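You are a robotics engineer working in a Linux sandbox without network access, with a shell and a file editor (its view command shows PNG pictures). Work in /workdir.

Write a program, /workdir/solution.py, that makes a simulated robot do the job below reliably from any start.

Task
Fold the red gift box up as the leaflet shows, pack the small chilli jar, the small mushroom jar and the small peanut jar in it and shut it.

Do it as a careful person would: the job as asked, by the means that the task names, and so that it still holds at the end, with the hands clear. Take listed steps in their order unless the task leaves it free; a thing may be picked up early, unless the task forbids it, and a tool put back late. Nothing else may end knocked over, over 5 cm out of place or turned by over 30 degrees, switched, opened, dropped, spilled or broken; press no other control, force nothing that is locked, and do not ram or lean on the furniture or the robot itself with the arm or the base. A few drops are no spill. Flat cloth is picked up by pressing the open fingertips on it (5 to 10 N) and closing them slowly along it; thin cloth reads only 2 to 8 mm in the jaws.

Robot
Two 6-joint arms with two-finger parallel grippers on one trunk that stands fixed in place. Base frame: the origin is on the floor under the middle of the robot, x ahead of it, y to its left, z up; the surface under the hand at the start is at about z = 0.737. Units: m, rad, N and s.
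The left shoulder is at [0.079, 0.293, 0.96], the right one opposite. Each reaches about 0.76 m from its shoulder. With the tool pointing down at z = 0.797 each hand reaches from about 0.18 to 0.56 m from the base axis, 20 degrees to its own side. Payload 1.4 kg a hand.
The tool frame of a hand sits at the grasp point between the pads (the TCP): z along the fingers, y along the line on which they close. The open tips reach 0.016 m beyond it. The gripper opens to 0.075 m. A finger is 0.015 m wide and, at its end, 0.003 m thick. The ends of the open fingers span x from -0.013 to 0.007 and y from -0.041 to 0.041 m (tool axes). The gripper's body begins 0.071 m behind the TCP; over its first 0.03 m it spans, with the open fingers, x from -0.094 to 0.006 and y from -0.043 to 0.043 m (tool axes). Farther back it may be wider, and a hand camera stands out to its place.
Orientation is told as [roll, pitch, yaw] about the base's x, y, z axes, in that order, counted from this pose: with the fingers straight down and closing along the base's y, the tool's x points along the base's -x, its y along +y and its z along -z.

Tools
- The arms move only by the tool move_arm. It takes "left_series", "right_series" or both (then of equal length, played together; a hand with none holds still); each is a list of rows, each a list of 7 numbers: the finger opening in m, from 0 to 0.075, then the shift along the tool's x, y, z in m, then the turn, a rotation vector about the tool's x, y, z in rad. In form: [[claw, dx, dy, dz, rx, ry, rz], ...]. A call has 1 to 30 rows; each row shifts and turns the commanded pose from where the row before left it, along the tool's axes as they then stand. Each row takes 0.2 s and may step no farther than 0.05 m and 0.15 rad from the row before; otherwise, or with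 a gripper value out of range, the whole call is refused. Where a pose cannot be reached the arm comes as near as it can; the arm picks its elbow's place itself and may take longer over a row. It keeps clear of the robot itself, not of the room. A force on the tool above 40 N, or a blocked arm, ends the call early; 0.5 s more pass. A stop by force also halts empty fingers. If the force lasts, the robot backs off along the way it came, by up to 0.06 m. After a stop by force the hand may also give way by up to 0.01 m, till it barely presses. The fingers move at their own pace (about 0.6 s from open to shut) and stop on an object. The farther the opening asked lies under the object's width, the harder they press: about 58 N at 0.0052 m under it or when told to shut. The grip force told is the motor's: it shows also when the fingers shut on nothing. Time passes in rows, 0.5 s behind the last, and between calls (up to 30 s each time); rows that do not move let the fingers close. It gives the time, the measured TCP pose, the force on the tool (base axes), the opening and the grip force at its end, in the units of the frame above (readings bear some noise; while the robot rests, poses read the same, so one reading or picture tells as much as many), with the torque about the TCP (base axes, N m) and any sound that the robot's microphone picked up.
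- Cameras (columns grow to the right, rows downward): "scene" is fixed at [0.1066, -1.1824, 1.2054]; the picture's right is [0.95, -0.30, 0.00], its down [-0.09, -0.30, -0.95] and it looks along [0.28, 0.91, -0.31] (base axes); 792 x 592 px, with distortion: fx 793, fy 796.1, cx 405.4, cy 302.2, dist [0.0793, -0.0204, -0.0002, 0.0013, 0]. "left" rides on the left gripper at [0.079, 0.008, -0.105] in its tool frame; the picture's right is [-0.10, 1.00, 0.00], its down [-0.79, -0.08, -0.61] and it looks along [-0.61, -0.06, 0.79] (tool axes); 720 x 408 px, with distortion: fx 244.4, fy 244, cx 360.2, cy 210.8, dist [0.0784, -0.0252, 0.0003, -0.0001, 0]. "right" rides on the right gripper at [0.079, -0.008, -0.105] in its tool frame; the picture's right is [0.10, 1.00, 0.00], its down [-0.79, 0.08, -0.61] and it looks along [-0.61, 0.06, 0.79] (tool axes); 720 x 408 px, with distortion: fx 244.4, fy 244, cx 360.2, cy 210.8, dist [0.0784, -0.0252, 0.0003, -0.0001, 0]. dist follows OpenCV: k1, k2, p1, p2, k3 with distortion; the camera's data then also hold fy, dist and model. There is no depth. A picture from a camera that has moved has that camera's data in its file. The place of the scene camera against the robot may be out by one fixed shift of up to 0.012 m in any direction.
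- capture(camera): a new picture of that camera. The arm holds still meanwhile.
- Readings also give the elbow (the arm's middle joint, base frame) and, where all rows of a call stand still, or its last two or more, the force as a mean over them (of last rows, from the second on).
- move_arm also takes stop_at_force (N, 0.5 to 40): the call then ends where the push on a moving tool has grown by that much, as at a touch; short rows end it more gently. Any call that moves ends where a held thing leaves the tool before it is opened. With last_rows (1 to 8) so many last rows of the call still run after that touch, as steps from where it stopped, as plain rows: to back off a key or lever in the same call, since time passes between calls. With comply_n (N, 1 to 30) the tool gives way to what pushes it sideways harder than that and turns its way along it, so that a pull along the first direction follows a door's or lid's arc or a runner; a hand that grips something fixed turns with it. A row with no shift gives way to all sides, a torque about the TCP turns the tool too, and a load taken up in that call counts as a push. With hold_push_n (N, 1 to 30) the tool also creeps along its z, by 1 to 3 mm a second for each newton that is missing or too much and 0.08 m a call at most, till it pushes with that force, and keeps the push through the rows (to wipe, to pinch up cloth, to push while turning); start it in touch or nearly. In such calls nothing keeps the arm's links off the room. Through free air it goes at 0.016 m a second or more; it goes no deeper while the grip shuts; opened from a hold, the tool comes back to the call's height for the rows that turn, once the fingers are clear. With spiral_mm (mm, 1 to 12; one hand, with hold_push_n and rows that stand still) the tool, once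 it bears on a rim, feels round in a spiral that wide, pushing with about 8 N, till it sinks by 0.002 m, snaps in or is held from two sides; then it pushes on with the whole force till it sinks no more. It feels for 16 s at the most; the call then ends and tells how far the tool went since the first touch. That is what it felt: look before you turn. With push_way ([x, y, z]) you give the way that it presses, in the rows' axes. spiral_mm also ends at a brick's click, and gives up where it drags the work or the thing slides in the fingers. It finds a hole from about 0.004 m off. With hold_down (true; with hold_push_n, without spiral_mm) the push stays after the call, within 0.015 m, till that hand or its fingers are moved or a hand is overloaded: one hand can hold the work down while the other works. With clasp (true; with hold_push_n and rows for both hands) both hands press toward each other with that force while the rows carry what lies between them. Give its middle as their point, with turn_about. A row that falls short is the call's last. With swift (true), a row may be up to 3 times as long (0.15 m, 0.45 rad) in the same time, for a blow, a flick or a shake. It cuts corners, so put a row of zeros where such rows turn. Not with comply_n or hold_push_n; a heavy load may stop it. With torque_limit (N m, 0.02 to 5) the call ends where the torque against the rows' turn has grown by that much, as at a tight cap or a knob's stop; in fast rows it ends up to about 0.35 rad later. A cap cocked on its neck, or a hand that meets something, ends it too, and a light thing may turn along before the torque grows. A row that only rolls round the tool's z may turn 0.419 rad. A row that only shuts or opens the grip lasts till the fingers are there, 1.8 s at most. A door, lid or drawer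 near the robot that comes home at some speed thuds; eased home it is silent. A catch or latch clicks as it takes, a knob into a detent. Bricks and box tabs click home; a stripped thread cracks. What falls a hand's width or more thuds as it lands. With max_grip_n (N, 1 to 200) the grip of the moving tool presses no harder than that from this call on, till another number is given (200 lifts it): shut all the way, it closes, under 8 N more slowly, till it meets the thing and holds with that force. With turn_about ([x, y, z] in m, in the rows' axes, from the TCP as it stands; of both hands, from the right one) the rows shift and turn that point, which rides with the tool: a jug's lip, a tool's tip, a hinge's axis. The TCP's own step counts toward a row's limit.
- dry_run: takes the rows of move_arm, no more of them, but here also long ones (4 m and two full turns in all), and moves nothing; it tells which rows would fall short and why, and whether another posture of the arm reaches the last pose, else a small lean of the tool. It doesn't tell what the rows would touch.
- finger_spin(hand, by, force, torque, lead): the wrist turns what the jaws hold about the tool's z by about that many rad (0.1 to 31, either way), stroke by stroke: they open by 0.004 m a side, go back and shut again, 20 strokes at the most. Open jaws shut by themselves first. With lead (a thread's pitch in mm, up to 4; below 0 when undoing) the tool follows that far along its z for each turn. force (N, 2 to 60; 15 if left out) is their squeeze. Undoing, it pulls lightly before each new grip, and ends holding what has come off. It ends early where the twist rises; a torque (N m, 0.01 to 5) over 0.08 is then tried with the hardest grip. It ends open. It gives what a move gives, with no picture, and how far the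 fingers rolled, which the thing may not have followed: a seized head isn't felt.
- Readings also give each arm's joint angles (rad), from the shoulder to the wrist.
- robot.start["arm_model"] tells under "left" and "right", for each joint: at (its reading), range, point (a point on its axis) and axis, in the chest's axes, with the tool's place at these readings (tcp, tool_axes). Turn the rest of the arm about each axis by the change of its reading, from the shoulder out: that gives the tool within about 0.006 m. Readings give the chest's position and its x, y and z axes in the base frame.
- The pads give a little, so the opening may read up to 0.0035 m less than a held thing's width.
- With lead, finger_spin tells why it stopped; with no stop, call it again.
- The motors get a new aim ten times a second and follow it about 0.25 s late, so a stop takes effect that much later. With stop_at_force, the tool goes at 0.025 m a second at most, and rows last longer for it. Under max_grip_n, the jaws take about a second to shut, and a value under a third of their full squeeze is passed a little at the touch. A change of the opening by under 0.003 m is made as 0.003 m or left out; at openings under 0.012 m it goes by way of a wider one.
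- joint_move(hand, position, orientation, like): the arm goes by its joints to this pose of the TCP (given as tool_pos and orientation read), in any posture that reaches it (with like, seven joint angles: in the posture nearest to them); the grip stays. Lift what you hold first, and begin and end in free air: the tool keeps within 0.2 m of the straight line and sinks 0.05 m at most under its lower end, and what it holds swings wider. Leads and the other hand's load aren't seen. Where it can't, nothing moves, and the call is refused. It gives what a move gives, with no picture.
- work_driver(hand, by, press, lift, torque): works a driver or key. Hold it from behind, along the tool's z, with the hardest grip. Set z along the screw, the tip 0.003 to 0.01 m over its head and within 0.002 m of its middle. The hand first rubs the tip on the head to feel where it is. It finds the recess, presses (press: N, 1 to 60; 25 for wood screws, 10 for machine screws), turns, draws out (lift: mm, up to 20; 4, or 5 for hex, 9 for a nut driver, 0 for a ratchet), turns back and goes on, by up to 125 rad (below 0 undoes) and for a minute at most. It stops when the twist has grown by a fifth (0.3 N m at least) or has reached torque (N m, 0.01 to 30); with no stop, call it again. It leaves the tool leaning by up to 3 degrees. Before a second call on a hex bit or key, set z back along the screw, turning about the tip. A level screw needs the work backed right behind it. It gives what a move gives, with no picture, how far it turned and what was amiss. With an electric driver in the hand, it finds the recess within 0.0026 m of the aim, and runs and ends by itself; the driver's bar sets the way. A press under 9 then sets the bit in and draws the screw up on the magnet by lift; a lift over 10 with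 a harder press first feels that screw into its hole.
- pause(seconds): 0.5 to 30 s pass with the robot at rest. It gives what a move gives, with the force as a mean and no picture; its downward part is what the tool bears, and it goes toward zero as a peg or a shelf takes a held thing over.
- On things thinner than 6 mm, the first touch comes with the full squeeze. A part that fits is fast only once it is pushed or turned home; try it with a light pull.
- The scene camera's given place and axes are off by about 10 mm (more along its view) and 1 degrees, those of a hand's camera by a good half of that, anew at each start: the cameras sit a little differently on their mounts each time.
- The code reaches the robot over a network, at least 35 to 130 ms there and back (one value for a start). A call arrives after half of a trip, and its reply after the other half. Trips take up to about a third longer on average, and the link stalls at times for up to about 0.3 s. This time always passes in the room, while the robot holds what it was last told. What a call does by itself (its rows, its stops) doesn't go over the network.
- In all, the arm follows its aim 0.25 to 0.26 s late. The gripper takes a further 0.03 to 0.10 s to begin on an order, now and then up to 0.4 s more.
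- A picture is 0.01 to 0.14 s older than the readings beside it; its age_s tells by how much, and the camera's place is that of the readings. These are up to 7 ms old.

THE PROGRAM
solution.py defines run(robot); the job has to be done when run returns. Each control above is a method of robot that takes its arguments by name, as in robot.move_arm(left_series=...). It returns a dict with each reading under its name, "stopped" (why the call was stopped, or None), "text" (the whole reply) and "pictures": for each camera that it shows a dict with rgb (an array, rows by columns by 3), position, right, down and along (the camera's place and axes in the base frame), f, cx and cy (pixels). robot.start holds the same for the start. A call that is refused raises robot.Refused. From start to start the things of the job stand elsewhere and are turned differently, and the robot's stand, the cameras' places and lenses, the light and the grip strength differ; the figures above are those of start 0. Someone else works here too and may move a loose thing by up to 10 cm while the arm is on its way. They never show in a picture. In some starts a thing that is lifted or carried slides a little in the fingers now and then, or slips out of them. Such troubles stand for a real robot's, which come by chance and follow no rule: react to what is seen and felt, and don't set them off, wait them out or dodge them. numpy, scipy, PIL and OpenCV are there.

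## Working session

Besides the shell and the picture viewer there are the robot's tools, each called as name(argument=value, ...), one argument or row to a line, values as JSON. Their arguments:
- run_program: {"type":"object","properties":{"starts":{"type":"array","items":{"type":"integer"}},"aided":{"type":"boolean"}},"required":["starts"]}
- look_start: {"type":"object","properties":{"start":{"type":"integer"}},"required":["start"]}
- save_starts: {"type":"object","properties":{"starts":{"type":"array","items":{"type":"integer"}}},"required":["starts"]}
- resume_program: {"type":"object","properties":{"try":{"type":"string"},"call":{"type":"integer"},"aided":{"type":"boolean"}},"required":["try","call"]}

Start 0 reads:
time_s: 0.0
left_tool_pos: [0.3479, 0.1845, 0.9484]
left_orientation: [0.0, 0.007, 0.0]
left_contact_force: [0.6, 0.1, 0.1]
left_torque: [0.0, 0.01, -0.04]
left_gripper_width: 0.075
left_grip_force: 0.0
left_joint angles: [0.333, 0.314, 0.0, 1.587, 1.248, 1.569, 0.335]
left_elbow: [0.156, 0.2669, 1.2108]
right_tool_pos: [0.3139, -0.1109, 0.9801]
right_orientation: [0.003, 0.002, 0.002]
right_contact_force: [-0.2, 0.4, 0.0]
right_torque: [0.0, -0.01, -0.01]
right_gripper_width: 0.075
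right_grip_force: 0.2
right_joint angles: [0.564, 0.312, 0.0, 1.464, 1.367, 1.566, 0.56]
right_elbow: [0.1451, -0.2458, 1.211]
chest position: [-0.0, 0.0001, 0.9598]
chest axes: [[1.0, 0.0, 0.0], [0.0, 1.0, 0.0], [0.0, 0.0, 1.0]]
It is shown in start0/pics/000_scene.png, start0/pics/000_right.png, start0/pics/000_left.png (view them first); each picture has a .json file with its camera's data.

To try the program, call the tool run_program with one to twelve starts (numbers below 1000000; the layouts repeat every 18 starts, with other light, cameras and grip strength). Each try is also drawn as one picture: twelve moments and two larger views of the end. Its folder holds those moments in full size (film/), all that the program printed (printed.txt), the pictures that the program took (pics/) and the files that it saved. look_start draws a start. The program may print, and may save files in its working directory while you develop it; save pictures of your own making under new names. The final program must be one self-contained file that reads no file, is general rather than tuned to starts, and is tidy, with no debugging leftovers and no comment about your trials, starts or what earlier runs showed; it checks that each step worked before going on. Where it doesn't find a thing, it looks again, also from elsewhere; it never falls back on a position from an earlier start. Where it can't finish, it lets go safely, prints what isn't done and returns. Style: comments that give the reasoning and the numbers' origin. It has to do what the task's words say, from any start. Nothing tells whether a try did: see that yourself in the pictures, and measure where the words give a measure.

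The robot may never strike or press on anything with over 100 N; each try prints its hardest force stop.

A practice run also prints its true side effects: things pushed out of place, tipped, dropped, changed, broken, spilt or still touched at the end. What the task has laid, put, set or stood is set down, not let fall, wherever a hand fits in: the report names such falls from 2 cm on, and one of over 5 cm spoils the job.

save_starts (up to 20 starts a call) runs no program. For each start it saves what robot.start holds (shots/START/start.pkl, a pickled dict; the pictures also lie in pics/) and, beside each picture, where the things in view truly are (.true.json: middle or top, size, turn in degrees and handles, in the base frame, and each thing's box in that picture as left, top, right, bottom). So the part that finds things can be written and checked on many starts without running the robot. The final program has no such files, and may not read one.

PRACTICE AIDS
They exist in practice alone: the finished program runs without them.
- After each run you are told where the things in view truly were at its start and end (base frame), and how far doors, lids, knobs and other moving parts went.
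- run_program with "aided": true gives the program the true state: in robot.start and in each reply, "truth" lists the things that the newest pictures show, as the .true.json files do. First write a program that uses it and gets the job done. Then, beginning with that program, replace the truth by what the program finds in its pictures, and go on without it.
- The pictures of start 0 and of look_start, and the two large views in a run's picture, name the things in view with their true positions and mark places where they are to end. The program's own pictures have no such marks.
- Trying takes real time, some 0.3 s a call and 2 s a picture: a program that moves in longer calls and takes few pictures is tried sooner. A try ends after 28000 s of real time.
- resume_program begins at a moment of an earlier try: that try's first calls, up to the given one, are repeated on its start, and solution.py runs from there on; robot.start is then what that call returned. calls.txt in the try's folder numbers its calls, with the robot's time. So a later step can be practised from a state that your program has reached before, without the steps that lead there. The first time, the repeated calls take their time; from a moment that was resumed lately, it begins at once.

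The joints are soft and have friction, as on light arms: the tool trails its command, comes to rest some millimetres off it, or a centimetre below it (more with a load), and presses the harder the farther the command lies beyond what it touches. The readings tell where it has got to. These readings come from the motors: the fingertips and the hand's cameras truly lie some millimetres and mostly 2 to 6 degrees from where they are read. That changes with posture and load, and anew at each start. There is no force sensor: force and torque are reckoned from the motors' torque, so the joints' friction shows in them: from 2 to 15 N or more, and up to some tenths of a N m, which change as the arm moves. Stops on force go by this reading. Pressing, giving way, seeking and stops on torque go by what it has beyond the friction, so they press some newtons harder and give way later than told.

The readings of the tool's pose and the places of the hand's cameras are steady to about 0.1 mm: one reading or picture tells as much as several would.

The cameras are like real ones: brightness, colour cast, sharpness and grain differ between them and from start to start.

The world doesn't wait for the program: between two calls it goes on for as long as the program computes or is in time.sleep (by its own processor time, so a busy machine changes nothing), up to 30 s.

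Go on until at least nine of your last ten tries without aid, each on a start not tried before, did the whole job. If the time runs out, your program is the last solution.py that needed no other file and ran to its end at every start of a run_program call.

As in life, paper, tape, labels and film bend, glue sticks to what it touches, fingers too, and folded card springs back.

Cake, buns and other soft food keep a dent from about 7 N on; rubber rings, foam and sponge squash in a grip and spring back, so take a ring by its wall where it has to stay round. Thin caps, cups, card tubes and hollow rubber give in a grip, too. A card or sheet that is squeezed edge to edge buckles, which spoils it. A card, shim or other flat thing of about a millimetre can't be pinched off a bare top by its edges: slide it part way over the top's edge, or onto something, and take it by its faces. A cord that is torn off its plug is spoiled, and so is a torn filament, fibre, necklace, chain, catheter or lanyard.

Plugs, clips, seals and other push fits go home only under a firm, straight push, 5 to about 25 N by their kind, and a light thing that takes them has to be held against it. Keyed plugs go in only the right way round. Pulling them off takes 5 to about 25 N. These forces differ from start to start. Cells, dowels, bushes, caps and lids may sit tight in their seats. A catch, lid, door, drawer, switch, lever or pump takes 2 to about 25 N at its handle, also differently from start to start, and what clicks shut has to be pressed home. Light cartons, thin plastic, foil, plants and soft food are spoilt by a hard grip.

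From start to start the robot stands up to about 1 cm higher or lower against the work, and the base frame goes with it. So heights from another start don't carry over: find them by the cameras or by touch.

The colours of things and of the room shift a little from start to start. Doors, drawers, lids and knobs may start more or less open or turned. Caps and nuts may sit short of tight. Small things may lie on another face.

```bash
cd /workdir && ls -laR . | head -50 && cat start0/pics/*.json && nproc && free -g && python3 -V
```

```text
.:
total 16
drwxr-xr-x  4 agent agent 4096 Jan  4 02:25 .
drwxr-xr-x 22 root  root  4096 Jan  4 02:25 ..
drwxr-xr-x  2 agent agent 4096 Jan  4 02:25 pics
drwxr-xr-x  3 agent agent 4096 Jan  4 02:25 start0

./pics:
total 8
drwxr-xr-x 2 agent agent 4096 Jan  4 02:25 .
drwxr-xr-x 4 agent agent 4096 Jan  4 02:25 ..

./start0:
total 12
drwxr-xr-x 3 agent agent 4096 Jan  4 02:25 .
drwxr-xr-x 4 agent agent 4096 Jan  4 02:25 ..
drwxr-xr-x 2 agent agent 4096 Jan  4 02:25 pics

./start0/pics:
total 1388
drwxr-xr-x 2 agent agent   4096 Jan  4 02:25 .
drwxr-xr-x 3 agent agent   4096 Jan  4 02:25 ..
-rw-r--r-- 1 agent agent    274 Jan  1  1970 000_left.json
-rw-r--r-- 1 agent agent 369757 Jan  1  1970 000_left.png
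-rw-r--r-- 1 agent agent    277 Jan  1  1970 000_right.json
-rw-r--r-- 1 agent agent 417460 Jan  1  1970 000_right.png
-rw-r--r-- 1 agent agent    278 Jan  1  1970 000_scene.json
-rw-r--r-- 1 agent agent 609208 Jan  1  1970 000_scene.png
{"position": [0.27, 0.1909, 1.0533], "right": [0.0954, 0.9954, 0.0015], "down": [0.791, -0.0766, 0.6071], "along": [0.6044, -0.0567, -0.7947], "f": 244.4, "cx": 360.2, "cy": 210.8, "fy": 244.0, "dist": [0.0784, -0.0252, 0.0003, -0.0001, 0], "model": "radial", "age_s": 0.12}{"position": [0.2364, -0.1191, 1.0853], "right": [-0.1007, 0.9949, 0.0057], "down": [0.7879, 0.0762, 0.6112], "along": [0.6076, 0.066, -0.7915], "f": 244.4, "cx": 360.2, "cy": 210.8, "fy": 244.0, "dist": [0.0784, -0.0252, 0.0003, -0.0001, 0], "model": "radial", "age_s": 0.102}{"position": [0.1066, -1.1824, 1.2054], "right": [0.9548, -0.2972, 0.0], "down": [-0.0929, -0.2986, -0.9498], "along": [0.2823, 0.9069, -0.3127], "f": 793.0, "cx": 405.4, "cy": 302.2, "fy": 796.1, "dist": [0.0793, -0.0204, -0.0002, 0.0013, 0], "model": "radial", "age_s": 0.104}2
               total        used        free      shared  buff/cache   available
Mem:               3           0           3           0           0           3
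Swap:              0           0           0
Python 3.13.15
```

View /workdir/start0/pics/000_scene.png

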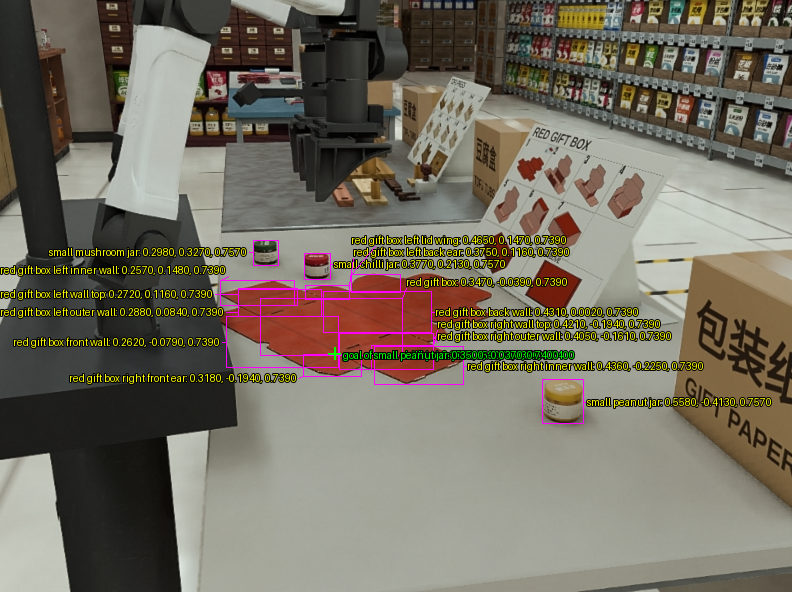

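View /workdir/start0/pics/000_right.png

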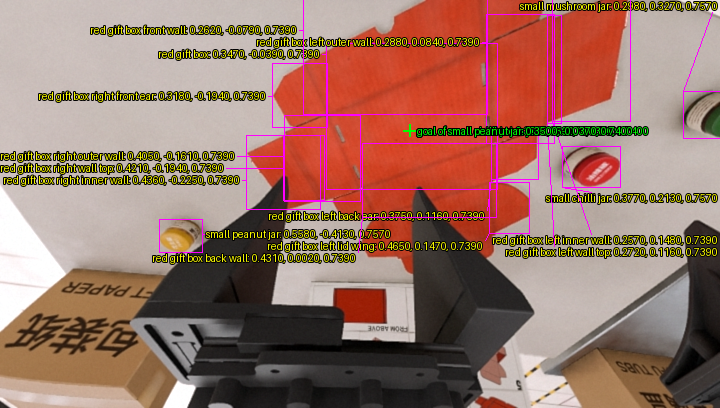

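View /workdir/start0/pics/000_left.png

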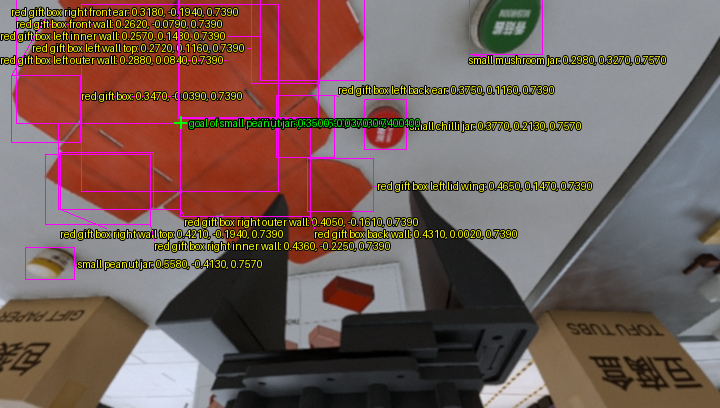

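save_starts(
  starts=[0,1,2,3,4,5,6,7,8,9,10,11,12,13,14,15,16,17],
)

```text
shots/0: start.pkl, pics/000_scene.true.json, pics/000_right.true.json, pics/000_left.true.json
shots/1: start.pkl, pics/000_scene.true.json, pics/000_right.true.json, pics/000_left.true.json
shots/2: start.pkl, pics/000_scene.true.json, pics/000_right.true.json, pics/000_left.true.json
shots/3: start.pkl, pics/000_scene.true.json, pics/000_right.true.json, pics/000_left.true.json
shots/4: start.pkl, pics/000_scene.true.json, pics/000_right.true.json, pics/000_left.true.json
shots/5: start.pkl, pics/000_scene.true.json, pics/000_right.true.json, pics/000_left.true.json
shots/6: start.pkl, pics/000_scene.true.json, pics/000_right.true.json, pics/000_left.true.json
shots/7: start.pkl, pics/000_scene.true.json, pics/000_right.true.json, pics/000_left.true.json
shots/8: start.pkl, pics/000_scene.true.json, pics/000_right.true.json, pics/000_left.true.json
shots/9: start.pkl, pics/000_scene.true.json, pics/000_right.true.json, pics/000_left.true.json
shots/10: start.pkl, pics/000_scene.true.json, pics/000_right.true.json, pics/000_left.true.json
shots/11: start.pkl, pics/000_scene.true.json, pics/000_right.true.json, pics/000_left.true.json
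shots/12: start.pkl, pics/000_scene.true.json, pics/000_right.true.json, pics/000_left.true.json
shots/13: start.pkl, pics/000_scene.true.json, pics/000_right.true.json, pics/000_left.true.json
shots/14: start.pkl, pics/000_scene.true.json, pics/000_right.true.json, pics/000_left.true.json
shots/15: start.pkl, pics/000_scene.true.json, pics/000_right.true.json, pics/000_left.true.json
shots/16: start.pkl, pics/000_scene.true.json, pics/000_right.true.json, pics/000_left.true.json
shots/17: start.pkl, pics/000_scene.true.json, pics/000_right.true.json, pics/000_left.true.json
```

```bash
cd /workdir && ls -R shots/0 && cat shots/0/pics/000_scene.true.json && echo && python3 -c "
import pickle
s=pickle.load(open('shots/0/start.pkl','rb'))
for k,v in s.items():
    if k=='pictures':
        for c,p in v.items(): print(c,{a:(b if a!='rgb' else b.shape) for a,b in p.items()})
    else: print(k,v)
"; pip list 2>/dev/null
```

```text
shots/0:
pics
start.pkl

shots/0/pics:
000_left.json
000_left.png
000_left.true.json
000_right.json
000_right.png
000_right.true.json
000_scene.json
000_scene.png
000_scene.true.json
{"time_s": 0.0, "things": [{"name": "red gift box", "centre": [0.347, -0.039, 0.739], "size": [0.206, 0.123, 0.003], "yaw": -64.0, "tilt": 0, "foot_top_z": [0.737, 0.74], "box": [260, 298, 402, 355]}, {"name": "small chilli jar", "centre": [0.377, 0.213, 0.757], "size": [0.046, 0.046, 0.039], "yaw": 164.0, "tilt": 0, "foot_top_z": [0.737, 0.776], "box": [304, 253, 330, 279]}, {"name": "red gift box inside", "top": [0.35, -0.037, 0.74], "size": [0.162, 0.096], "yaw": -64.0}, {"name": "small mushroom jar", "centre": [0.298, 0.327, 0.757], "size": [0.046, 0.046, 0.039], "yaw": -100.0, "tilt": 0, "foot_top_z": [0.737, 0.776], "box": [253, 240, 278, 265]}, {"name": "small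 peanut jar", "centre": [0.558, -0.413, 0.757], "size": [0.046, 0.046, 0.039], "yaw": -172.0, "tilt": 0, "foot_top_z": [0.737, 0.776], "box": [542, 379, 583, 423]}, {"name": "red gift box left back ear", "centre": [0.375, 0.116, 0.739], "handles": [[0.362, 0.135, 0.739]], "moves": "turns", "axis": [0.9, 0.43, 0.0], "pivot": [0.389, 0.092, 0.739], "now": 0.0, "shut_open": [90.0, 0.0], "box": [305, 285, 349, 299]}, {"name": "red gift box left inner wall", "centre": [0.257, 0.148, 0.739], "handles": [[0.246, 0.17, 0.739]], "moves": "turns", "axis": [0.9, 0.43, 0.0], "pivot": [0.271, 0.119, 0.739], "now": 0.0, "shut_open": [90.0, 0.0], "box": [220, 280, 294, 305]}, {"name": "red gift box left wall top", "centre": [0.272, 0.116, 0.739], "moves": "turns", "axis": [0.9, 0.43, 0.0], "pivot": [0.274, 0.113, 0.739], "now": 0.0, "shut_open": [90.0, 0.0], "box": [238, 288, 297, 305]}, {"name": "red gift box left outer wall", "centre": [0.288, 0.084, 0.739], "moves": "turns", "axis": [0.9, 0.43, 0.0], "pivot": [0.302, 0.055, 0.739], "now": 0.0, "shut_open": [90.0, 0.0], "box": [238, 289, 321, 316]}, {"name": "red gift box left lid wing", "centre": [0.465, 0.147, 0.739], "handles": [[0.466, 0.174, 0.739]], "moves": "turns", "axis": [0.9, 0.43, 0.0], "pivot": [0.473, 0.124, 0.739], "now": 0.0, "shut_open": [90.0, 0.0], "box": [351, 274, 400, 292]}, {"name": "red gift box front wall", "centre": [0.262, -0.079, 0.739], "moves": "turns", "axis": [-0.43, 0.9, 0.0], "pivot": [0.291, -0.065, 0.739], "now": 0.0, "shut_open": [90.0, 0.0], "box": [226, 316, 338, 367]}, {"name": "red gift box right front ear", "centre": [0.318, -0.194, 0.739], "handles": [[0.331, -0.212, 0.739]], "moves": "turns", "axis": [-0.9, -0.43, 0.0], "pivot": [0.304, -0.17, 0.739], "now": -0.0, "shut_open": [90.0, 0.0],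 "box": [303, 354, 361, 376]}, {"name": "red gift box right outer wall", "centre": [0.405, -0.161, 0.739], "moves": "turns", "axis": [-0.9, -0.43, 0.0], "pivot": [0.391, -0.132, 0.739], "now": 0.0, "shut_open": [90.0, 0.0], "box": [339, 333, 433, 369]}, {"name": "red gift box right wall top", "centre": [0.421, -0.194, 0.739], "moves": "turns", "axis": [-0.9, -0.43, 0.0], "pivot": [0.419, -0.19, 0.739], "now": 0.0, "shut_open": [90.0, 0.0], "box": [371, 345, 433, 369]}, {"name": "red gift box back wall", "centre": [0.431, 0.002, 0.739], "moves": "turns", "axis": [0.43, -0.9, 0.0], "pivot": [0.402, -0.012, 0.739], "now": -0.0, "shut_open": [90.0, 0.0], "box": [323, 291, 431, 332]}, {"name": "red gift box right inner wall", "centre": [0.436, -0.225, 0.739], "handles": [[0.447, -0.247, 0.739]], "moves": "turns", "axis": [-0.9, -0.43, 0.0], "pivot": [0.422, -0.196, 0.739], "now": 0.0, "shut_open": [90.0, 0.0], "box": [374, 346, 463, 384]}]}
stopped None
text time_s: 0.0
left_tool_pos: [0.3479, 0.1845, 0.9484]
left_orientation: [0.0, 0.007, 0.0]
left_contact_force: [0.6, 0.1, 0.1]
left_torque: [0.0, 0.01, -0.04]
left_gripper_width: 0.075
left_grip_force: 0.0
left_joint angles: [0.333, 0.314, 0.0, 1.587, 1.248, 1.569, 0.335]
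left_elbow: [0.156, 0.2669, 1.2108]
right_tool_pos: [0.3139, -0.1109, 0.9801]
right_orientation: [0.003, 0.002, 0.002]
right_contact_force: [-0.2, 0.4, 0.0]
right_torque: [0.0, -0.01, -0.01]
right_gripper_width: 0.075
right_grip_force: 0.2
right_joint angles: [0.564, 0.312, 0.0, 1.464, 1.367, 1.566, 0.56]
right_elbow: [0.1451, -0.2458, 1.211]
chest position: [-0.0, 0.0001, 0.9598]
chest axes: [[1.0, 0.0, 0.0], [0.0, 1.0, 0.0], [0.0, 0.0, 1.0]]
time_s 0.0
left_tool_pos [0.3479, 0.1845, 0.9484]
left_orientation [0.0, 0.007, 0.0]
left_contact_force [0.6, 0.1, 0.1]
left_torque [0.0, 0.01, -0.04]
left_gripper_width 0.075
left_grip_force 0.0
left_joint angles [0.333, 0.314, 0.0, 1.587, 1.248, 1.569, 0.335]
left_elbow [0.156, 0.2669, 1.2108]
right_tool_pos [0.3139, -0.1109, 0.9801]
right_orientation [0.003, 0.002, 0.002]
right_contact_force [-0.2, 0.4, 0.0]
right_torque [0.0, -0.01, -0.01]
right_gripper_width 0.075
right_grip_force 0.2
right_joint angles [0.564, 0.312, 0.0, 1.464, 1.367, 1.566, 0.56]
right_elbow [0.1451, -0.2458, 1.211]
chest position [-0.0, 0.0001, 0.9598]
chest axes [[1.0, 0.0, 0.0], [0.0, 1.0, 0.0], [0.0, 0.0, 1.0]]
scene {'position': array([ 0.1066, -1.1824,  1.2054]), 'right': array([ 0.9548, -0.2972,  0.    ]), 'down': array([-0.0929, -0.2986, -0.9498]), 'along': array([ 0.2823,  0.9069, -0.3127]), 'f': 793.0, 'cx': 405.4, 'cy': 302.2, 'fy': 796.1, 'dist': array([ 0.0793, -0.0204, -0.0002,  0.0013,  0.    ]), 'model': 'radial', 'age_s': 0.104, 'rgb': (592, 792, 3)}
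right {'position': array([ 0.2364, -0.1191,  1.0853]), 'right': array([-0.1007,  0.9949,  0.0057]), 'down': array([0.7879, 0.0762, 0.6112]), 'along': array([ 0.6076,  0.066 , -0.7915]), 'f': 244.4, 'cx': 360.2, 'cy': 210.8, 'fy': 244.0, 'dist': array([ 0.0784, -0.0252,  0.0003, -0.0001,  0.    ]), 'model': 'radial', 'age_s': 0.102, 'rgb': (408, 720, 3)}
left {'position': array([0.27  , 0.1909, 1.0533]), 'right': array([0.0954, 0.9954, 0.0015]), 'down': array([ 0.791 , -0.0766,  0.6071]), 'along': array([ 0.6044, -0.0567, -0.7947]), 'f': 244.4, 'cx': 360.2, 'cy': 210.8, 'fy': 244.0, 'dist': array([ 0.0784, -0.0252,  0.0003, -0.0001,  0.    ]), 'model': 'radial', 'age_s': 0.12, 'rgb': (408, 720, 3)}
arm_model {'left': {'at': [0.33353, 0.31503, 0.0, 1.58563, 1.24774, 1.56905, 0.33441], 'range': [[-2.58309, 3.01942], [-1.53589, 2.05949], [0.0, 0.0], [0.03491, 3.05433], [-1.53589, 1.53589], [0.03491, 3.10669], [-2.05949, 2.05949]], 'point': [[0.06, 0.3, -0.0409], [0.0789, 0.2934, 0.0], [0.0789, 0.2934, 0.0], [0.1562, 0.2666, 0.251], [0.3936, 0.1844, 0.2284], [0.4304, 0.1717, 0.1541], [0.3928, 0.1846, 0.1191]], 'axis': [[0.0, 0.0, -1.0], [0.3274, 0.9449, 0.0], [0.0, 0.0, 0.0], [0.3274, 0.9449, 0.0], [0.3274, 0.9449, 0.0], [0.9449, -0.3274, -0.0069], [0.0071, -0.0005, 1.0]], 'slides': [False, False, False, False, False, False, False], 'tcp': [0.3479, 0.1846, -0.0116], 'tool_axes': [[-1.0, -0.0009, 0.0071], [-0.0009, 1.0, 0.0005], [-0.0071, 0.0005, -1.0]]}, 'right': {'at': [0.56304, 0.31172, 0.0, 1.46398, 1.36589, 1.56608, 0.56112], 'range': [[-2.58309, 3.01942], [-1.53589, 2.05949], [0.0, 0.0], [0.03491, 3.05433], [-1.53589, 1.53589], [0.03491, 3.10669], [-2.05949, 2.05949]], 'point': [[0.06, -0.3, -0.0409], [0.0769, -0.2893, 0.0], [0.0769, -0.2893, 0.0], [0.1453, -0.2461, 0.2513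], [0.3585, -0.1115, 0.2602], [0.3919, -0.0905, 0.1862], [0.3584, -0.1114, 0.1509]], 'axis': [[0.0, 0.0, 1.0], [-0.5338, 0.8456, 0.0], [0.0, 0.0, 0.0], [-0.5338, 0.8456, 0.0], [-0.5338, 0.8456, 0.0], [-0.8456, -0.5338, -0.0001], [-0.0025, 0.004, -1.0]], 'slides': [False, False, False, False, False, False, False], 'tcp': [0.3141, -0.111, 0.02], 'tool_axes': [[-1.0, -0.002, 0.0025], [-0.002, 1.0, 0.004], [-0.0025, 0.004, -1.0]]}}
```

View /workdir/shots/0/pics/000_scene.png

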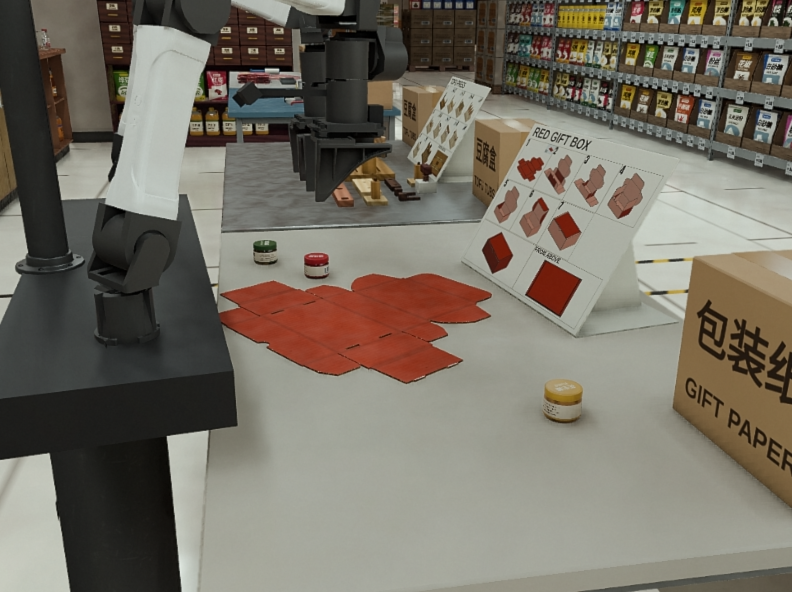

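```bash
cd /workdir && mkdir -p dev out && cat > dev/sheet.py <<'E'
import cv2,numpy as np,sys
def sheet(files,out,cols=3,crop=None,scale=1.0):
    ims=[]
    for f in files:
        im=cv2.imread(f) if isinstance(f,str) else f
        if crop: im=im[crop[1]:crop[3],crop[0]:crop[2]]
        if scale!=1: im=cv2.resize(im,None,fx=scale,fy=scale,interpolation=cv2.INTER_AREA if scale<1 else cv2.INTER_CUBIC)
        im=im.copy()
        if isinstance(f,str): cv2.putText(im,f[-28:],(3,14),0,0.45,(0,255,255),1)
        ims.append(im)
    h=max(i.shape[0] for i in ims);w=max(i.shape[1] for i in ims)
    rows=(len(ims)+cols-1)//cols
    S=np.zeros((rows*h,cols*w,3),np.uint8)
    for k,im in enumerate(ims):
        S[(k//cols)*h:(k//cols)*h+im.shape[0],(k%cols)*w:(k%cols)*w+im.shape[1]]=im
    cv2.imwrite(out,S)
E
python3 - <<'E'
import sys; sys.path.insert(0,'dev')
from sheet import *
sheet([f'shots/{i}/pics/000_scene.png' for i in range(18)],'out/s.png',cols=4,crop=(150,130,792,500),scale=0.7)
import json,pickle
for i in range(18):
    T={}
    for c in ['scene','left','right']:
        for t in json.load(open(f'shots/{i}/pics/000_{c}.true.json'))['things']: T[t['name']]=t
    s=pickle.load(open(f'shots/{i}/start.pkl','rb'))
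    b=T['red gift box']
    print(i,b['centre'],b['size'],b['yaw'],T.get('red gift box inside',{}).get('size'),[ (n[6:9],t['centre'][:2],t['size'][::2]) for n,t in T.items() if 'gift' not in n], s['pictures']['scene']['position'])
names=set()
for i in range(18):
    for c in ['scene','left','right']:
        for t in json.load(open(f'shots/{i}/pics/000_{c}.true.json'))['things']: names.add(t['name'])
print(sorted(names))
E
python3 -c "import numpy,scipy,cv2,PIL;print(numpy.__version__,scipy.__version__,cv2.__version__)"; python3 -c "import mujoco"; python3 -c "import matplotlib"
```

```text
0 [0.347, -0.039, 0.739] [0.206, 0.123, 0.003] -64.0 [0.162, 0.096] [('chi', [0.377, 0.213], [0.046, 0.039]), ('mus', [0.298, 0.327], [0.046, 0.039]), ('pea', [0.558, -0.413], [0.046, 0.039])] [ 0.1066 -1.1824  1.2054]
1 [0.379, 0.052, 0.749] [0.206, 0.123, 0.003] -111.0 [0.162, 0.096] [('chi', [0.373, 0.349], [0.046, 0.039]), ('mus', [0.726, 0.118], [0.046, 0.039]), ('pea', [0.432, -0.334], [0.046, 0.039])] [ 0.2724 -0.8321  1.2269]
2 [0.242, -0.063, 0.743] [0.206, 0.123, 0.003] -82.0 [0.162, 0.096] [('chi', [0.31, 0.267], [0.046, 0.039]), ('mus', [0.528, 0.196], [0.046, 0.039]), ('pea', [0.367, -0.528], [0.046, 0.039])] [-0.0073 -0.9335  1.2082]
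3 [0.286, 0.086, 0.742] [0.206, 0.123, 0.003] -112.0 [0.162, 0.096] [('chi', [0.468, 0.379], [0.046, 0.039]), ('mus', [0.48, 0.288], [0.046, 0.039]), ('pea', [0.29, -0.356], [0.046, 0.039])] [-0.1245  0.8518  1.2568]
4 [0.351, -0.11, 0.746] [0.206, 0.123, 0.003] -91.0 [0.162, 0.096] [('chi', [0.439, 0.181], [0.046, 0.039]), ('mus', [0.505, 0.307], [0.046, 0.039]), ('pea', [0.408, -0.575], [0.046, 0.039])] [ 0.1605 -0.9784  1.2043]
5 [0.315, -0.113, 0.734] [0.206, 0.123, 0.003] -82.0 [0.162, 0.096] [('chi', [0.35, 0.149], [0.046, 0.039]), ('mus', [0.4, 0.254], [0.046, 0.039]), ('pea', [0.372, -0.415], [0.046, 0.039])] [ 0.2554 -0.8696  1.2376]
6 [0.424, 0.042, 0.744] [0.206, 0.123, 0.003] -100.0 [0.162, 0.096] [('chi', [0.552, 0.414], [0.046, 0.039]), ('mus', [0.415, 0.327], [0.046, 0.039]), ('pea', [0.597, -0.227], [0.046, 0.039])] [0.1872 0.8312 1.1405]
7 [0.396, -0.149, 0.737] [0.206, 0.123, 0.003] -61.0 [0.162, 0.096] [('chi', [0.512, 0.233], [0.046, 0.039]), ('mus', [0.401, 0.12], [0.046, 0.039]), ('pea', [0.468, -0.469], [0.046, 0.039])] [ 0.1322 -0.9211  1.1807]
8 [0.38, -0.031, 0.75] [0.206, 0.123, 0.003] -75.0 [0.162, 0.096] [('chi', [0.253, 0.26], [0.046, 0.039]), ('mus', [0.506, 0.216], [0.046, 0.039]), ('pea', [0.384, -0.439], [0.046, 0.039])] [ 0.2048 -0.9681  1.0562]
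9 [0.366, -0.178, 0.741] [0.206, 0.123, 0.003] -110.0 [0.162, 0.096] [('chi', [0.498, 0.197], [0.046, 0.039]), ('mus', [0.588, 0.056], [0.046, 0.039]), ('pea', [0.452, -0.625], [0.046, 0.039])] [ 0.0421 -0.9409  1.2911]
10 [0.465, 0.118, 0.746] [0.206, 0.123, 0.003] -120.0 [0.162, 0.096] [('chi', [0.67, 0.375], [0.046, 0.039]), ('mus', [0.54, 0.442], [0.046, 0.039]), ('pea', [0.468, -0.259], [0.046, 0.039])] [ 0.2896 -0.7455  1.0937]
11 [0.441, -0.157, 0.735] [0.206, 0.123, 0.003] -113.0 [0.162, 0.096] [('chi', [0.446, 0.192], [0.046, 0.039]), ('mus', [0.659, 0.085], [0.046, 0.039]), ('pea', [0.325, -0.524], [0.046, 0.039])] [ 0.1308 -1.0238  1.0534]
12 [0.41, 0.004, 0.737] [0.206, 0.123, 0.003] -94.0 [0.162, 0.096] [('chi', [0.498, 0.3], [0.046, 0.039]), ('mus', [0.661, 0.23], [0.046, 0.039]), ('pea', [0.446, -0.357], [0.046, 0.039])] [ 0.1683 -1.1509  1.2375]
13 [0.314, 0.066, 0.737] [0.206, 0.123, 0.003] -116.0 [0.162, 0.096] [('chi', [0.433, 0.374], [0.046, 0.039]), ('mus', [0.529, 0.299], [0.046, 0.039]), ('pea', [0.352, -0.324], [0.046, 0.039])] [ 0.1367 -0.8129  1.062 ]
14 [0.323, 0.039, 0.747] [0.206, 0.123, 0.003] -59.0 [0.162, 0.096] [('chi', [0.47, 0.423], [0.046, 0.039]), ('mus', [0.333, 0.273], [0.046, 0.039]), ('pea', [0.478, -0.259], [0.046, 0.039])] [ 0.2142 -0.723   1.1391]
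15 [0.342, -0.05, 0.736] [0.206, 0.123, 0.003] -100.0 [0.162, 0.096] [('chi', [0.638, 0.101], [0.046, 0.039]), ('mus', [0.505, 0.313], [0.046, 0.039]), ('pea', [0.442, -0.389], [0.046, 0.039])] [ 0.2264 -0.8595  1.0926]
16 [0.346, -0.148, 0.75] [0.206, 0.123, 0.003] -106.0 [0.162, 0.096] [('chi', [0.412, 0.138], [0.046, 0.039]), ('mus', [0.499, 0.147], [0.046, 0.039]), ('pea', [0.488, -0.423], [0.046, 0.039])] [ 0.3179 -0.9235  1.106 ]
17 [0.252, -0.152, 0.746] [0.206, 0.123, 0.003] -94.0 [0.162, 0.096] [('chi', [0.243, 0.198], [0.046, 0.039]), ('mus', [0.437, 0.044], [0.046, 0.039]), ('pea', [0.316, -0.466], [0.046, 0.039])] [0.0759 0.7017 1.207 ]
['red gift box', 'red gift box back wall', 'red gift box front wall', 'red gift box inside', 'red gift box left back ear', 'red gift box left front ear', 'red gift box left inner wall', 'red gift box left lid wing', 'red gift box left outer wall', 'red gift box left wall top', 'red gift box lid', 'red gift box right back ear', 'red gift box right front ear', 'red gift box right inner wall', 'red gift box right lid wing', 'red gift box right outer wall', 'red gift box right wall top', 'small chilli jar', 'small mushroom jar', 'small peanut jar']
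2.3.5 1.16.1 4.12.0Traceback (most recent call last):
  File "<string>", line 1, in <module>
    import matplotlib
ModuleNotFoundError: No module named 'matplotlib'
```

View /workdir/out/s.png

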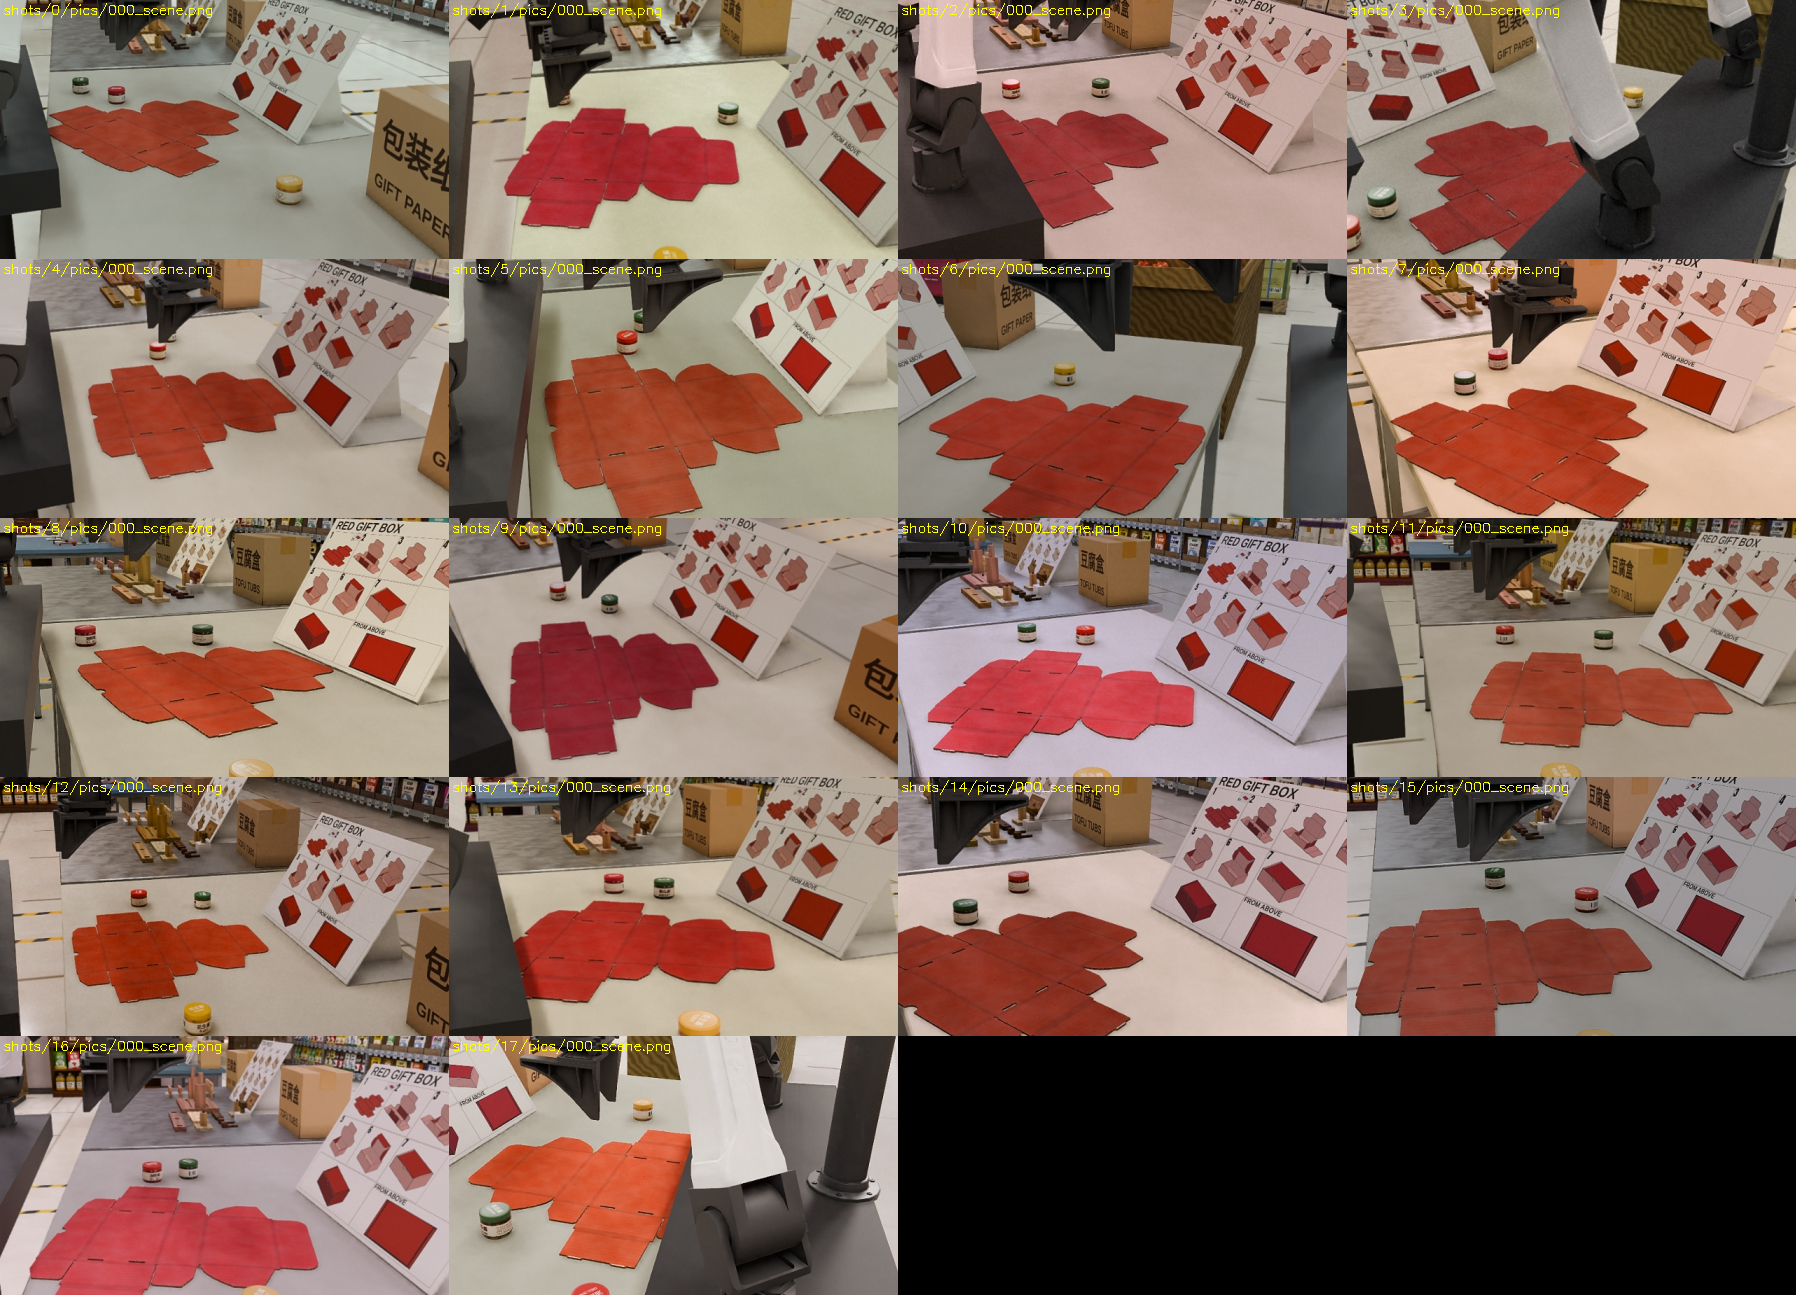

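```bash
cd /workdir && python3 -c "import mujoco; print(mujoco.__version__)"; python3 - <<'E'
import json,numpy as np
from collections import defaultdict
A=defaultdict(lambda: defaultdict(list))
for i in range(18):
    T={}
    for c in ['scene','left','right']:
        for t in json.load(open(f'shots/{i}/pics/000_{c}.true.json'))['things']: T[t['name']]=t
    b=T['red gift box']; c=np.array(b['centre'])
    l=T.get('red gift box left inner wall');r=T.get('red gift box right inner wall')
    if not l or not r: continue
    d=np.array(l['centre'])-r['centre']; a=np.arctan2(d[1],d[0])-np.pi/2
    R=np.array([[np.cos(a),-np.sin(a),0],[np.sin(a),np.cos(a),0],[0,0,1]])
    print(i,round(np.degrees(a),1),[(n[6:9],np.round(R.T@(np.array(t['centre'])-c),3)[:2].tolist()) for n,t in T.items() if 'jar' in n])
    for n,t in T.items():
        if 'gift' not in n: continue
        for k in ['centre','pivot','top']:
            if k in t: A[n][k].append(R.T@(np.array(t[k])-c))
        if 'handles' in t: A[n]['h'].append(R.T@(np.array(t['handles'][0])-c))
        if 'axis' in t: A[n]['axis'].append(R.T@np.array(t['axis'])/1000)
        if 'shut_open' in t: A[n]['so'].append(np.array(t['shut_open'])/1000)
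for n in sorted(A):
    print(n[12:].ljust(18),{k:np.round(np.mean(v,0)*1000,1).tolist() for k,v in A[n].items()})
E
python3 - <<'E'
import cv2
im=cv2.imread('/workdir/shots/10/pics/000_scene.png')
cv2.imwrite('/workdir/out/a.png',cv2.resize(im[130:430,490:792],None,fx=4,fy=4,interpolation=cv2.INTER_CUBIC))
E
```

```text
3.10.0
0 25.6 [('chi', [0.136, 0.214]), ('mus', [0.114, 0.351]), ('pea', [0.028, -0.428])]
1 -21.5 [('chi', [-0.115, 0.274]), ('mus', [0.299, 0.189]), ('pea', [0.191, -0.34])]
2 7.8 [('chi', [0.112, 0.318]), ('mus', [0.318, 0.218]), ('pea', [0.061, -0.478])]
5 8.1 [('chi', [0.071, 0.255]), ('mus', [0.136, 0.351]), ('pea', [0.014, -0.307])]
6 -9.9 [('chi', [0.062, 0.388]), ('mus', [-0.058, 0.279]), ('pea', [0.217, -0.235])]
8 14.5 [('chi', [-0.05, 0.314]), ('mus', [0.184, 0.207]), ('pea', [-0.099, -0.396])]
12 -3.7 [('chi', [0.069, 0.301]), ('mus', [0.236, 0.242]), ('pea', [0.059, -0.358])]
13 -26.4 [('chi', [-0.03, 0.329]), ('mus', [0.089, 0.304]), ('pea', [0.207, -0.333])]
15 -9.9 [('chi', [0.266, 0.2]), ('mus', [0.098, 0.386]), ('pea', [0.157, -0.317])]
16 -16.1 [('chi', [-0.016, 0.293]), ('mus', [0.065, 0.326]), ('pea', [0.213, -0.225])]
17 -4.2 [('chi', [-0.034, 0.348]), ('mus', [0.17, 0.209]), ('pea', [0.087, -0.309])]
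                   {'centre': [0.0, 0.0, 0.0]}
 back wall         {'centre': [94.1, 0.0, 0.0], 'pivot': [61.4, -0.2, 0.0], 'axis': [0.0, -1.0, 0.0], 'so': [90.0, 0.0]}
 front wall        {'centre': [-93.9, 0.1, 0.0], 'pivot': [-61.7, 0.3, 0.0], 'axis': [-0.0, 1.0, 0.0], 'so': [90.0, 0.0]}
 inside            {'top': [3.8, -0.2, 1.5]}
 left back ear     {'centre': [92.5, 127.5, 0.0], 'pivot': [94.7, 99.8, 0.0], 'h': [88.6, 149.4, 0.0], 'axis': [1.0, 0.0, 0.0], 'so': [90.0, 0.0]}
 left front ear    {'centre': [-92.7, 127.4, 0.0], 'pivot': [-94.8, 99.7, 0.0], 'h': [-88.9, 149.2, 0.0], 'axis': [1.0, 0.0, 0.0], 'so': [90.0, 0.0]}
 left inner wall   {'centre': [-0.1, 207.1, 0.0], 'pivot': [-0.0, 175.0, 0.0], 'h': [-0.1, 231.5, 0.0], 'axis': [1.0, 0.0, 0.0], 'so': [90.0, 0.0]}
 left lid wing     {'centre': [187.2, 116.7, 0.0], 'pivot': [184.7, 92.6, 0.0], 'h': [199.6, 140.4, 0.0], 'axis': [1.0, 0.0, 0.0], 'so': [90.0, 0.0]}
 left outer wall   {'centre': [-0.1, 135.8, 0.0], 'pivot': [-0.0, 103.4, 0.0], 'axis': [1.0, 0.0, 0.0], 'so': [90.0, 0.0]}
 left wall top     {'centre': [-0.2, 171.8, 0.0], 'pivot': [-0.1, 168.2, 0.0], 'axis': [1.0, 0.0, 0.0], 'so': [90.0, 0.0]}
 right back ear    {'centre': [92.6, -127.5, 0.0], 'pivot': [94.8, -100.0, 0.0], 'h': [88.7, -149.6, 0.0], 'axis': [-1.0, -0.0, 0.0], 'so': [90.0, 0.0]}
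 right front ear   {'centre': [-92.8, -127.5, 0.0], 'pivot': [-94.9, -99.9, 0.0], 'h': [-88.9, -149.4, 0.0], 'axis': [-1.0, -0.0, 0.0], 'so': [90.0, 0.0]}
 right inner wall  {'centre': [-0.1, -207.1, 0.0], 'pivot': [-0.0, -175.1, 0.0], 'h': [0.2, -231.4, 0.0], 'axis': [-1.0, -0.0, 0.0], 'so': [90.0, 0.0]}
 right lid wing    {'centre': [186.9, -116.7, 0.0], 'pivot': [184.3, -92.3, 0.0], 'h': [199.8, -140.3, 0.0], 'axis': [-1.0, -0.0, 0.0], 'so': [90.0, 0.0]}
 right outer wall  {'centre': [-0.0, -135.9, 0.0], 'pivot': [-0.0, -103.4, 0.0], 'axis': [-1.0, -0.0, 0.0], 'so': [90.0, 0.0]}
 right wall top    {'centre': [0.0, -171.9, 0.0], 'pivot': [0.1, -168.1, 0.0], 'axis': [-1.0, -0.0, 0.0], 'so': [90.0, 0.0]}
```

View /workdir/out/a.png

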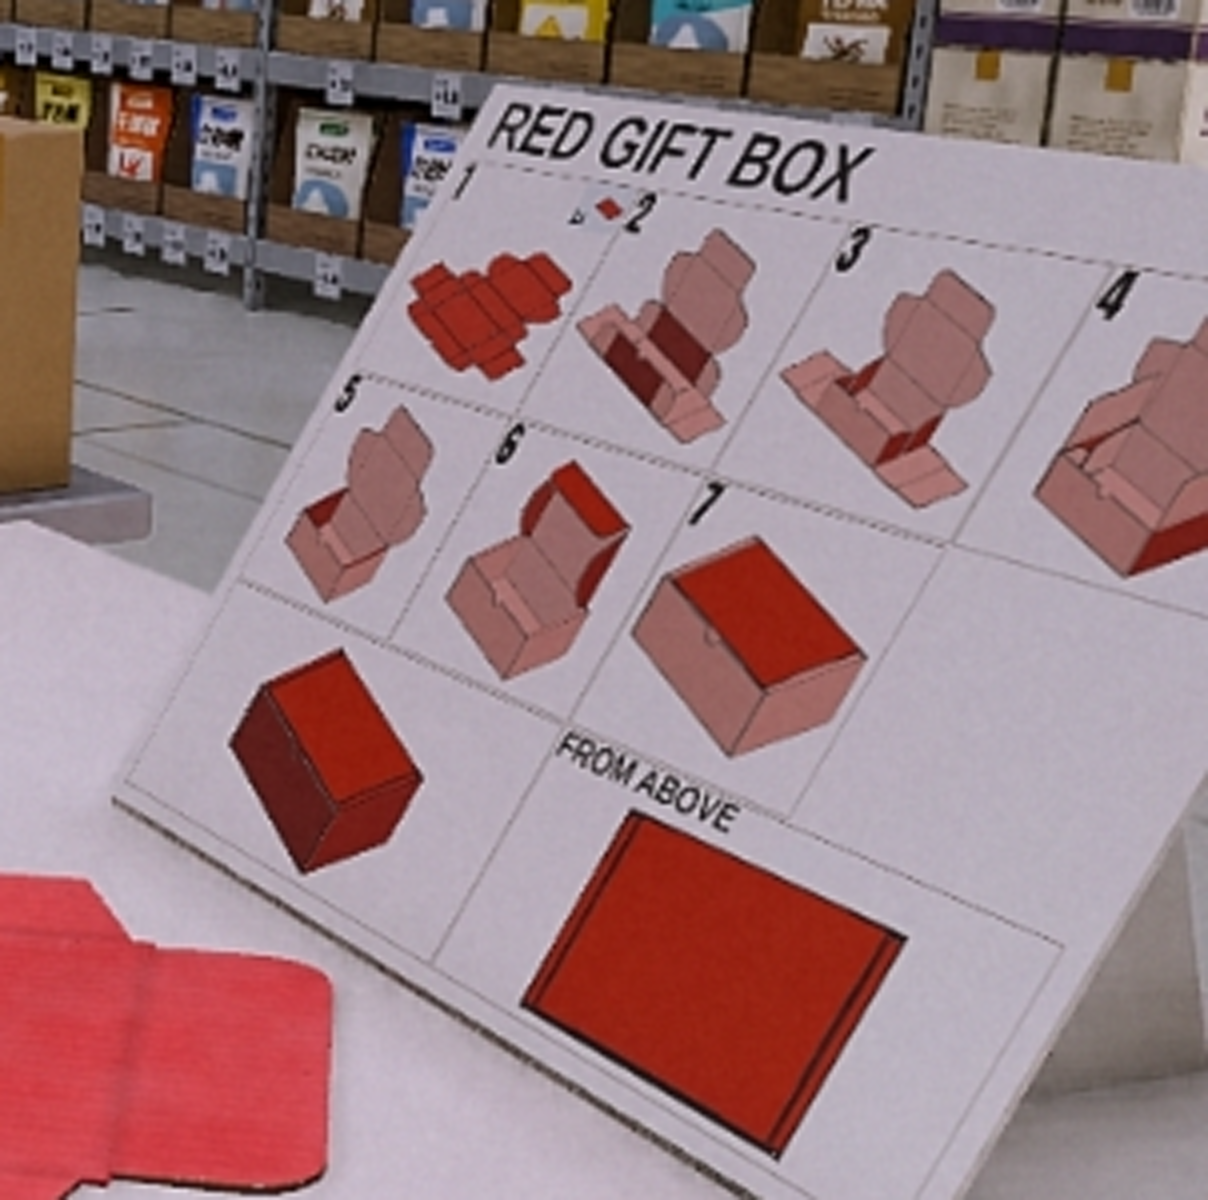

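```bash
cd /workdir && cat > dev/common.py <<'E'
import json,pickle,numpy as np,cv2,sys
sys.path.insert(0,'/workdir/dev')
from sheet import sheet
def truth(i):
    T={}
    for c in ['scene','left','right']:
        for t in json.load(open(f'/workdir/shots/{i}/pics/000_{c}.true.json'))['things']: T[t['name']]=t
    return T
def start(i): return pickle.load(open(f'/workdir/shots/{i}/start.pkl','rb'))
PIV={'back wall':(61.5,0),'front wall':(-61.5,0),'left back ear':(94.8,99.8),'left front ear':(-94.8,99.8),'right back ear':(94.8,-99.8),'right front ear':(-94.8,-99.8),'left inner wall':(0,175),'right inner wall':(0,-175),'left lid wing':(184.5,92.5),'right lid wing':(184.5,-92.5),'left outer wall':(0,103.4),'right outer wall':(0,-103.4),'left wall top':(0,168.2),'right wall top':(0,-168.2)}
def boxpose(T):
    A=[(0,0)];B=[T['red gift box']['centre'][:2]]
    for k,v in PIV.items():
        if 'red gift box '+k in T: A.append(v);B.append(T['red gift box '+k]['pivot'][:2])
    A=np.array(A)/1000;B=np.array(B);a=A-A.mean(0);b=B-B.mean(0)
    th=np.arctan2((a[:,0]*b[:,1]-a[:,1]*b[:,0]).sum(),(a*b).sum())
    R=np.array([[np.cos(th),-np.sin(th)],[np.sin(th),np.cos(th)]])
    c=B.mean(0)-R@A.mean(0)
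    return c[0],c[1],th,T['red gift box']['foot_top_z'][0]
def proj(p,P):
    P=np.asarray(P,float)-np.array(p['position'])
    z=P@np.array(p['along']);x=P@np.array(p['right'])/z;y=P@np.array(p['down'])/z
    k1,k2,p1,p2,k3=p['dist'];r=x*x+y*y;g=1+k1*r+k2*r*r+k3*r**3
    xd=x*g+2*p1*x*y+p2*(r+2*x*x);yd=y*g+p1*(r+2*y*y)+2*p2*x*y
    return np.stack([p['f']*xd+p['cx'],p['fy']*yd+p['cy']],-1)
E
python3 - <<'E'
import sys; sys.path.insert(0,'dev')
from common import *
ims=[]
for i in [9,1]:
    s=start(i);x,y,th,z=boxpose(truth(i));p=s['pictures']['scene']
    X,Y=np.meshgrid(np.arange(-200,400,0.6)/1000,np.arange(300,-300,-0.6)/1000)
    P=np.stack([x+np.cos(th)*X-np.sin(th)*Y,y+np.sin(th)*X+np.cos(th)*Y,X*0+z+.003],-1)
    uv=proj(p,P).astype(np.float32)
    ims.append(cv2.remap(p['rgb'][...,::-1],uv[...,0],uv[...,1],cv2.INTER_CUBIC))
sheet(ims,'out/a.png',cols=2)
E
```

```text
(no output)
```

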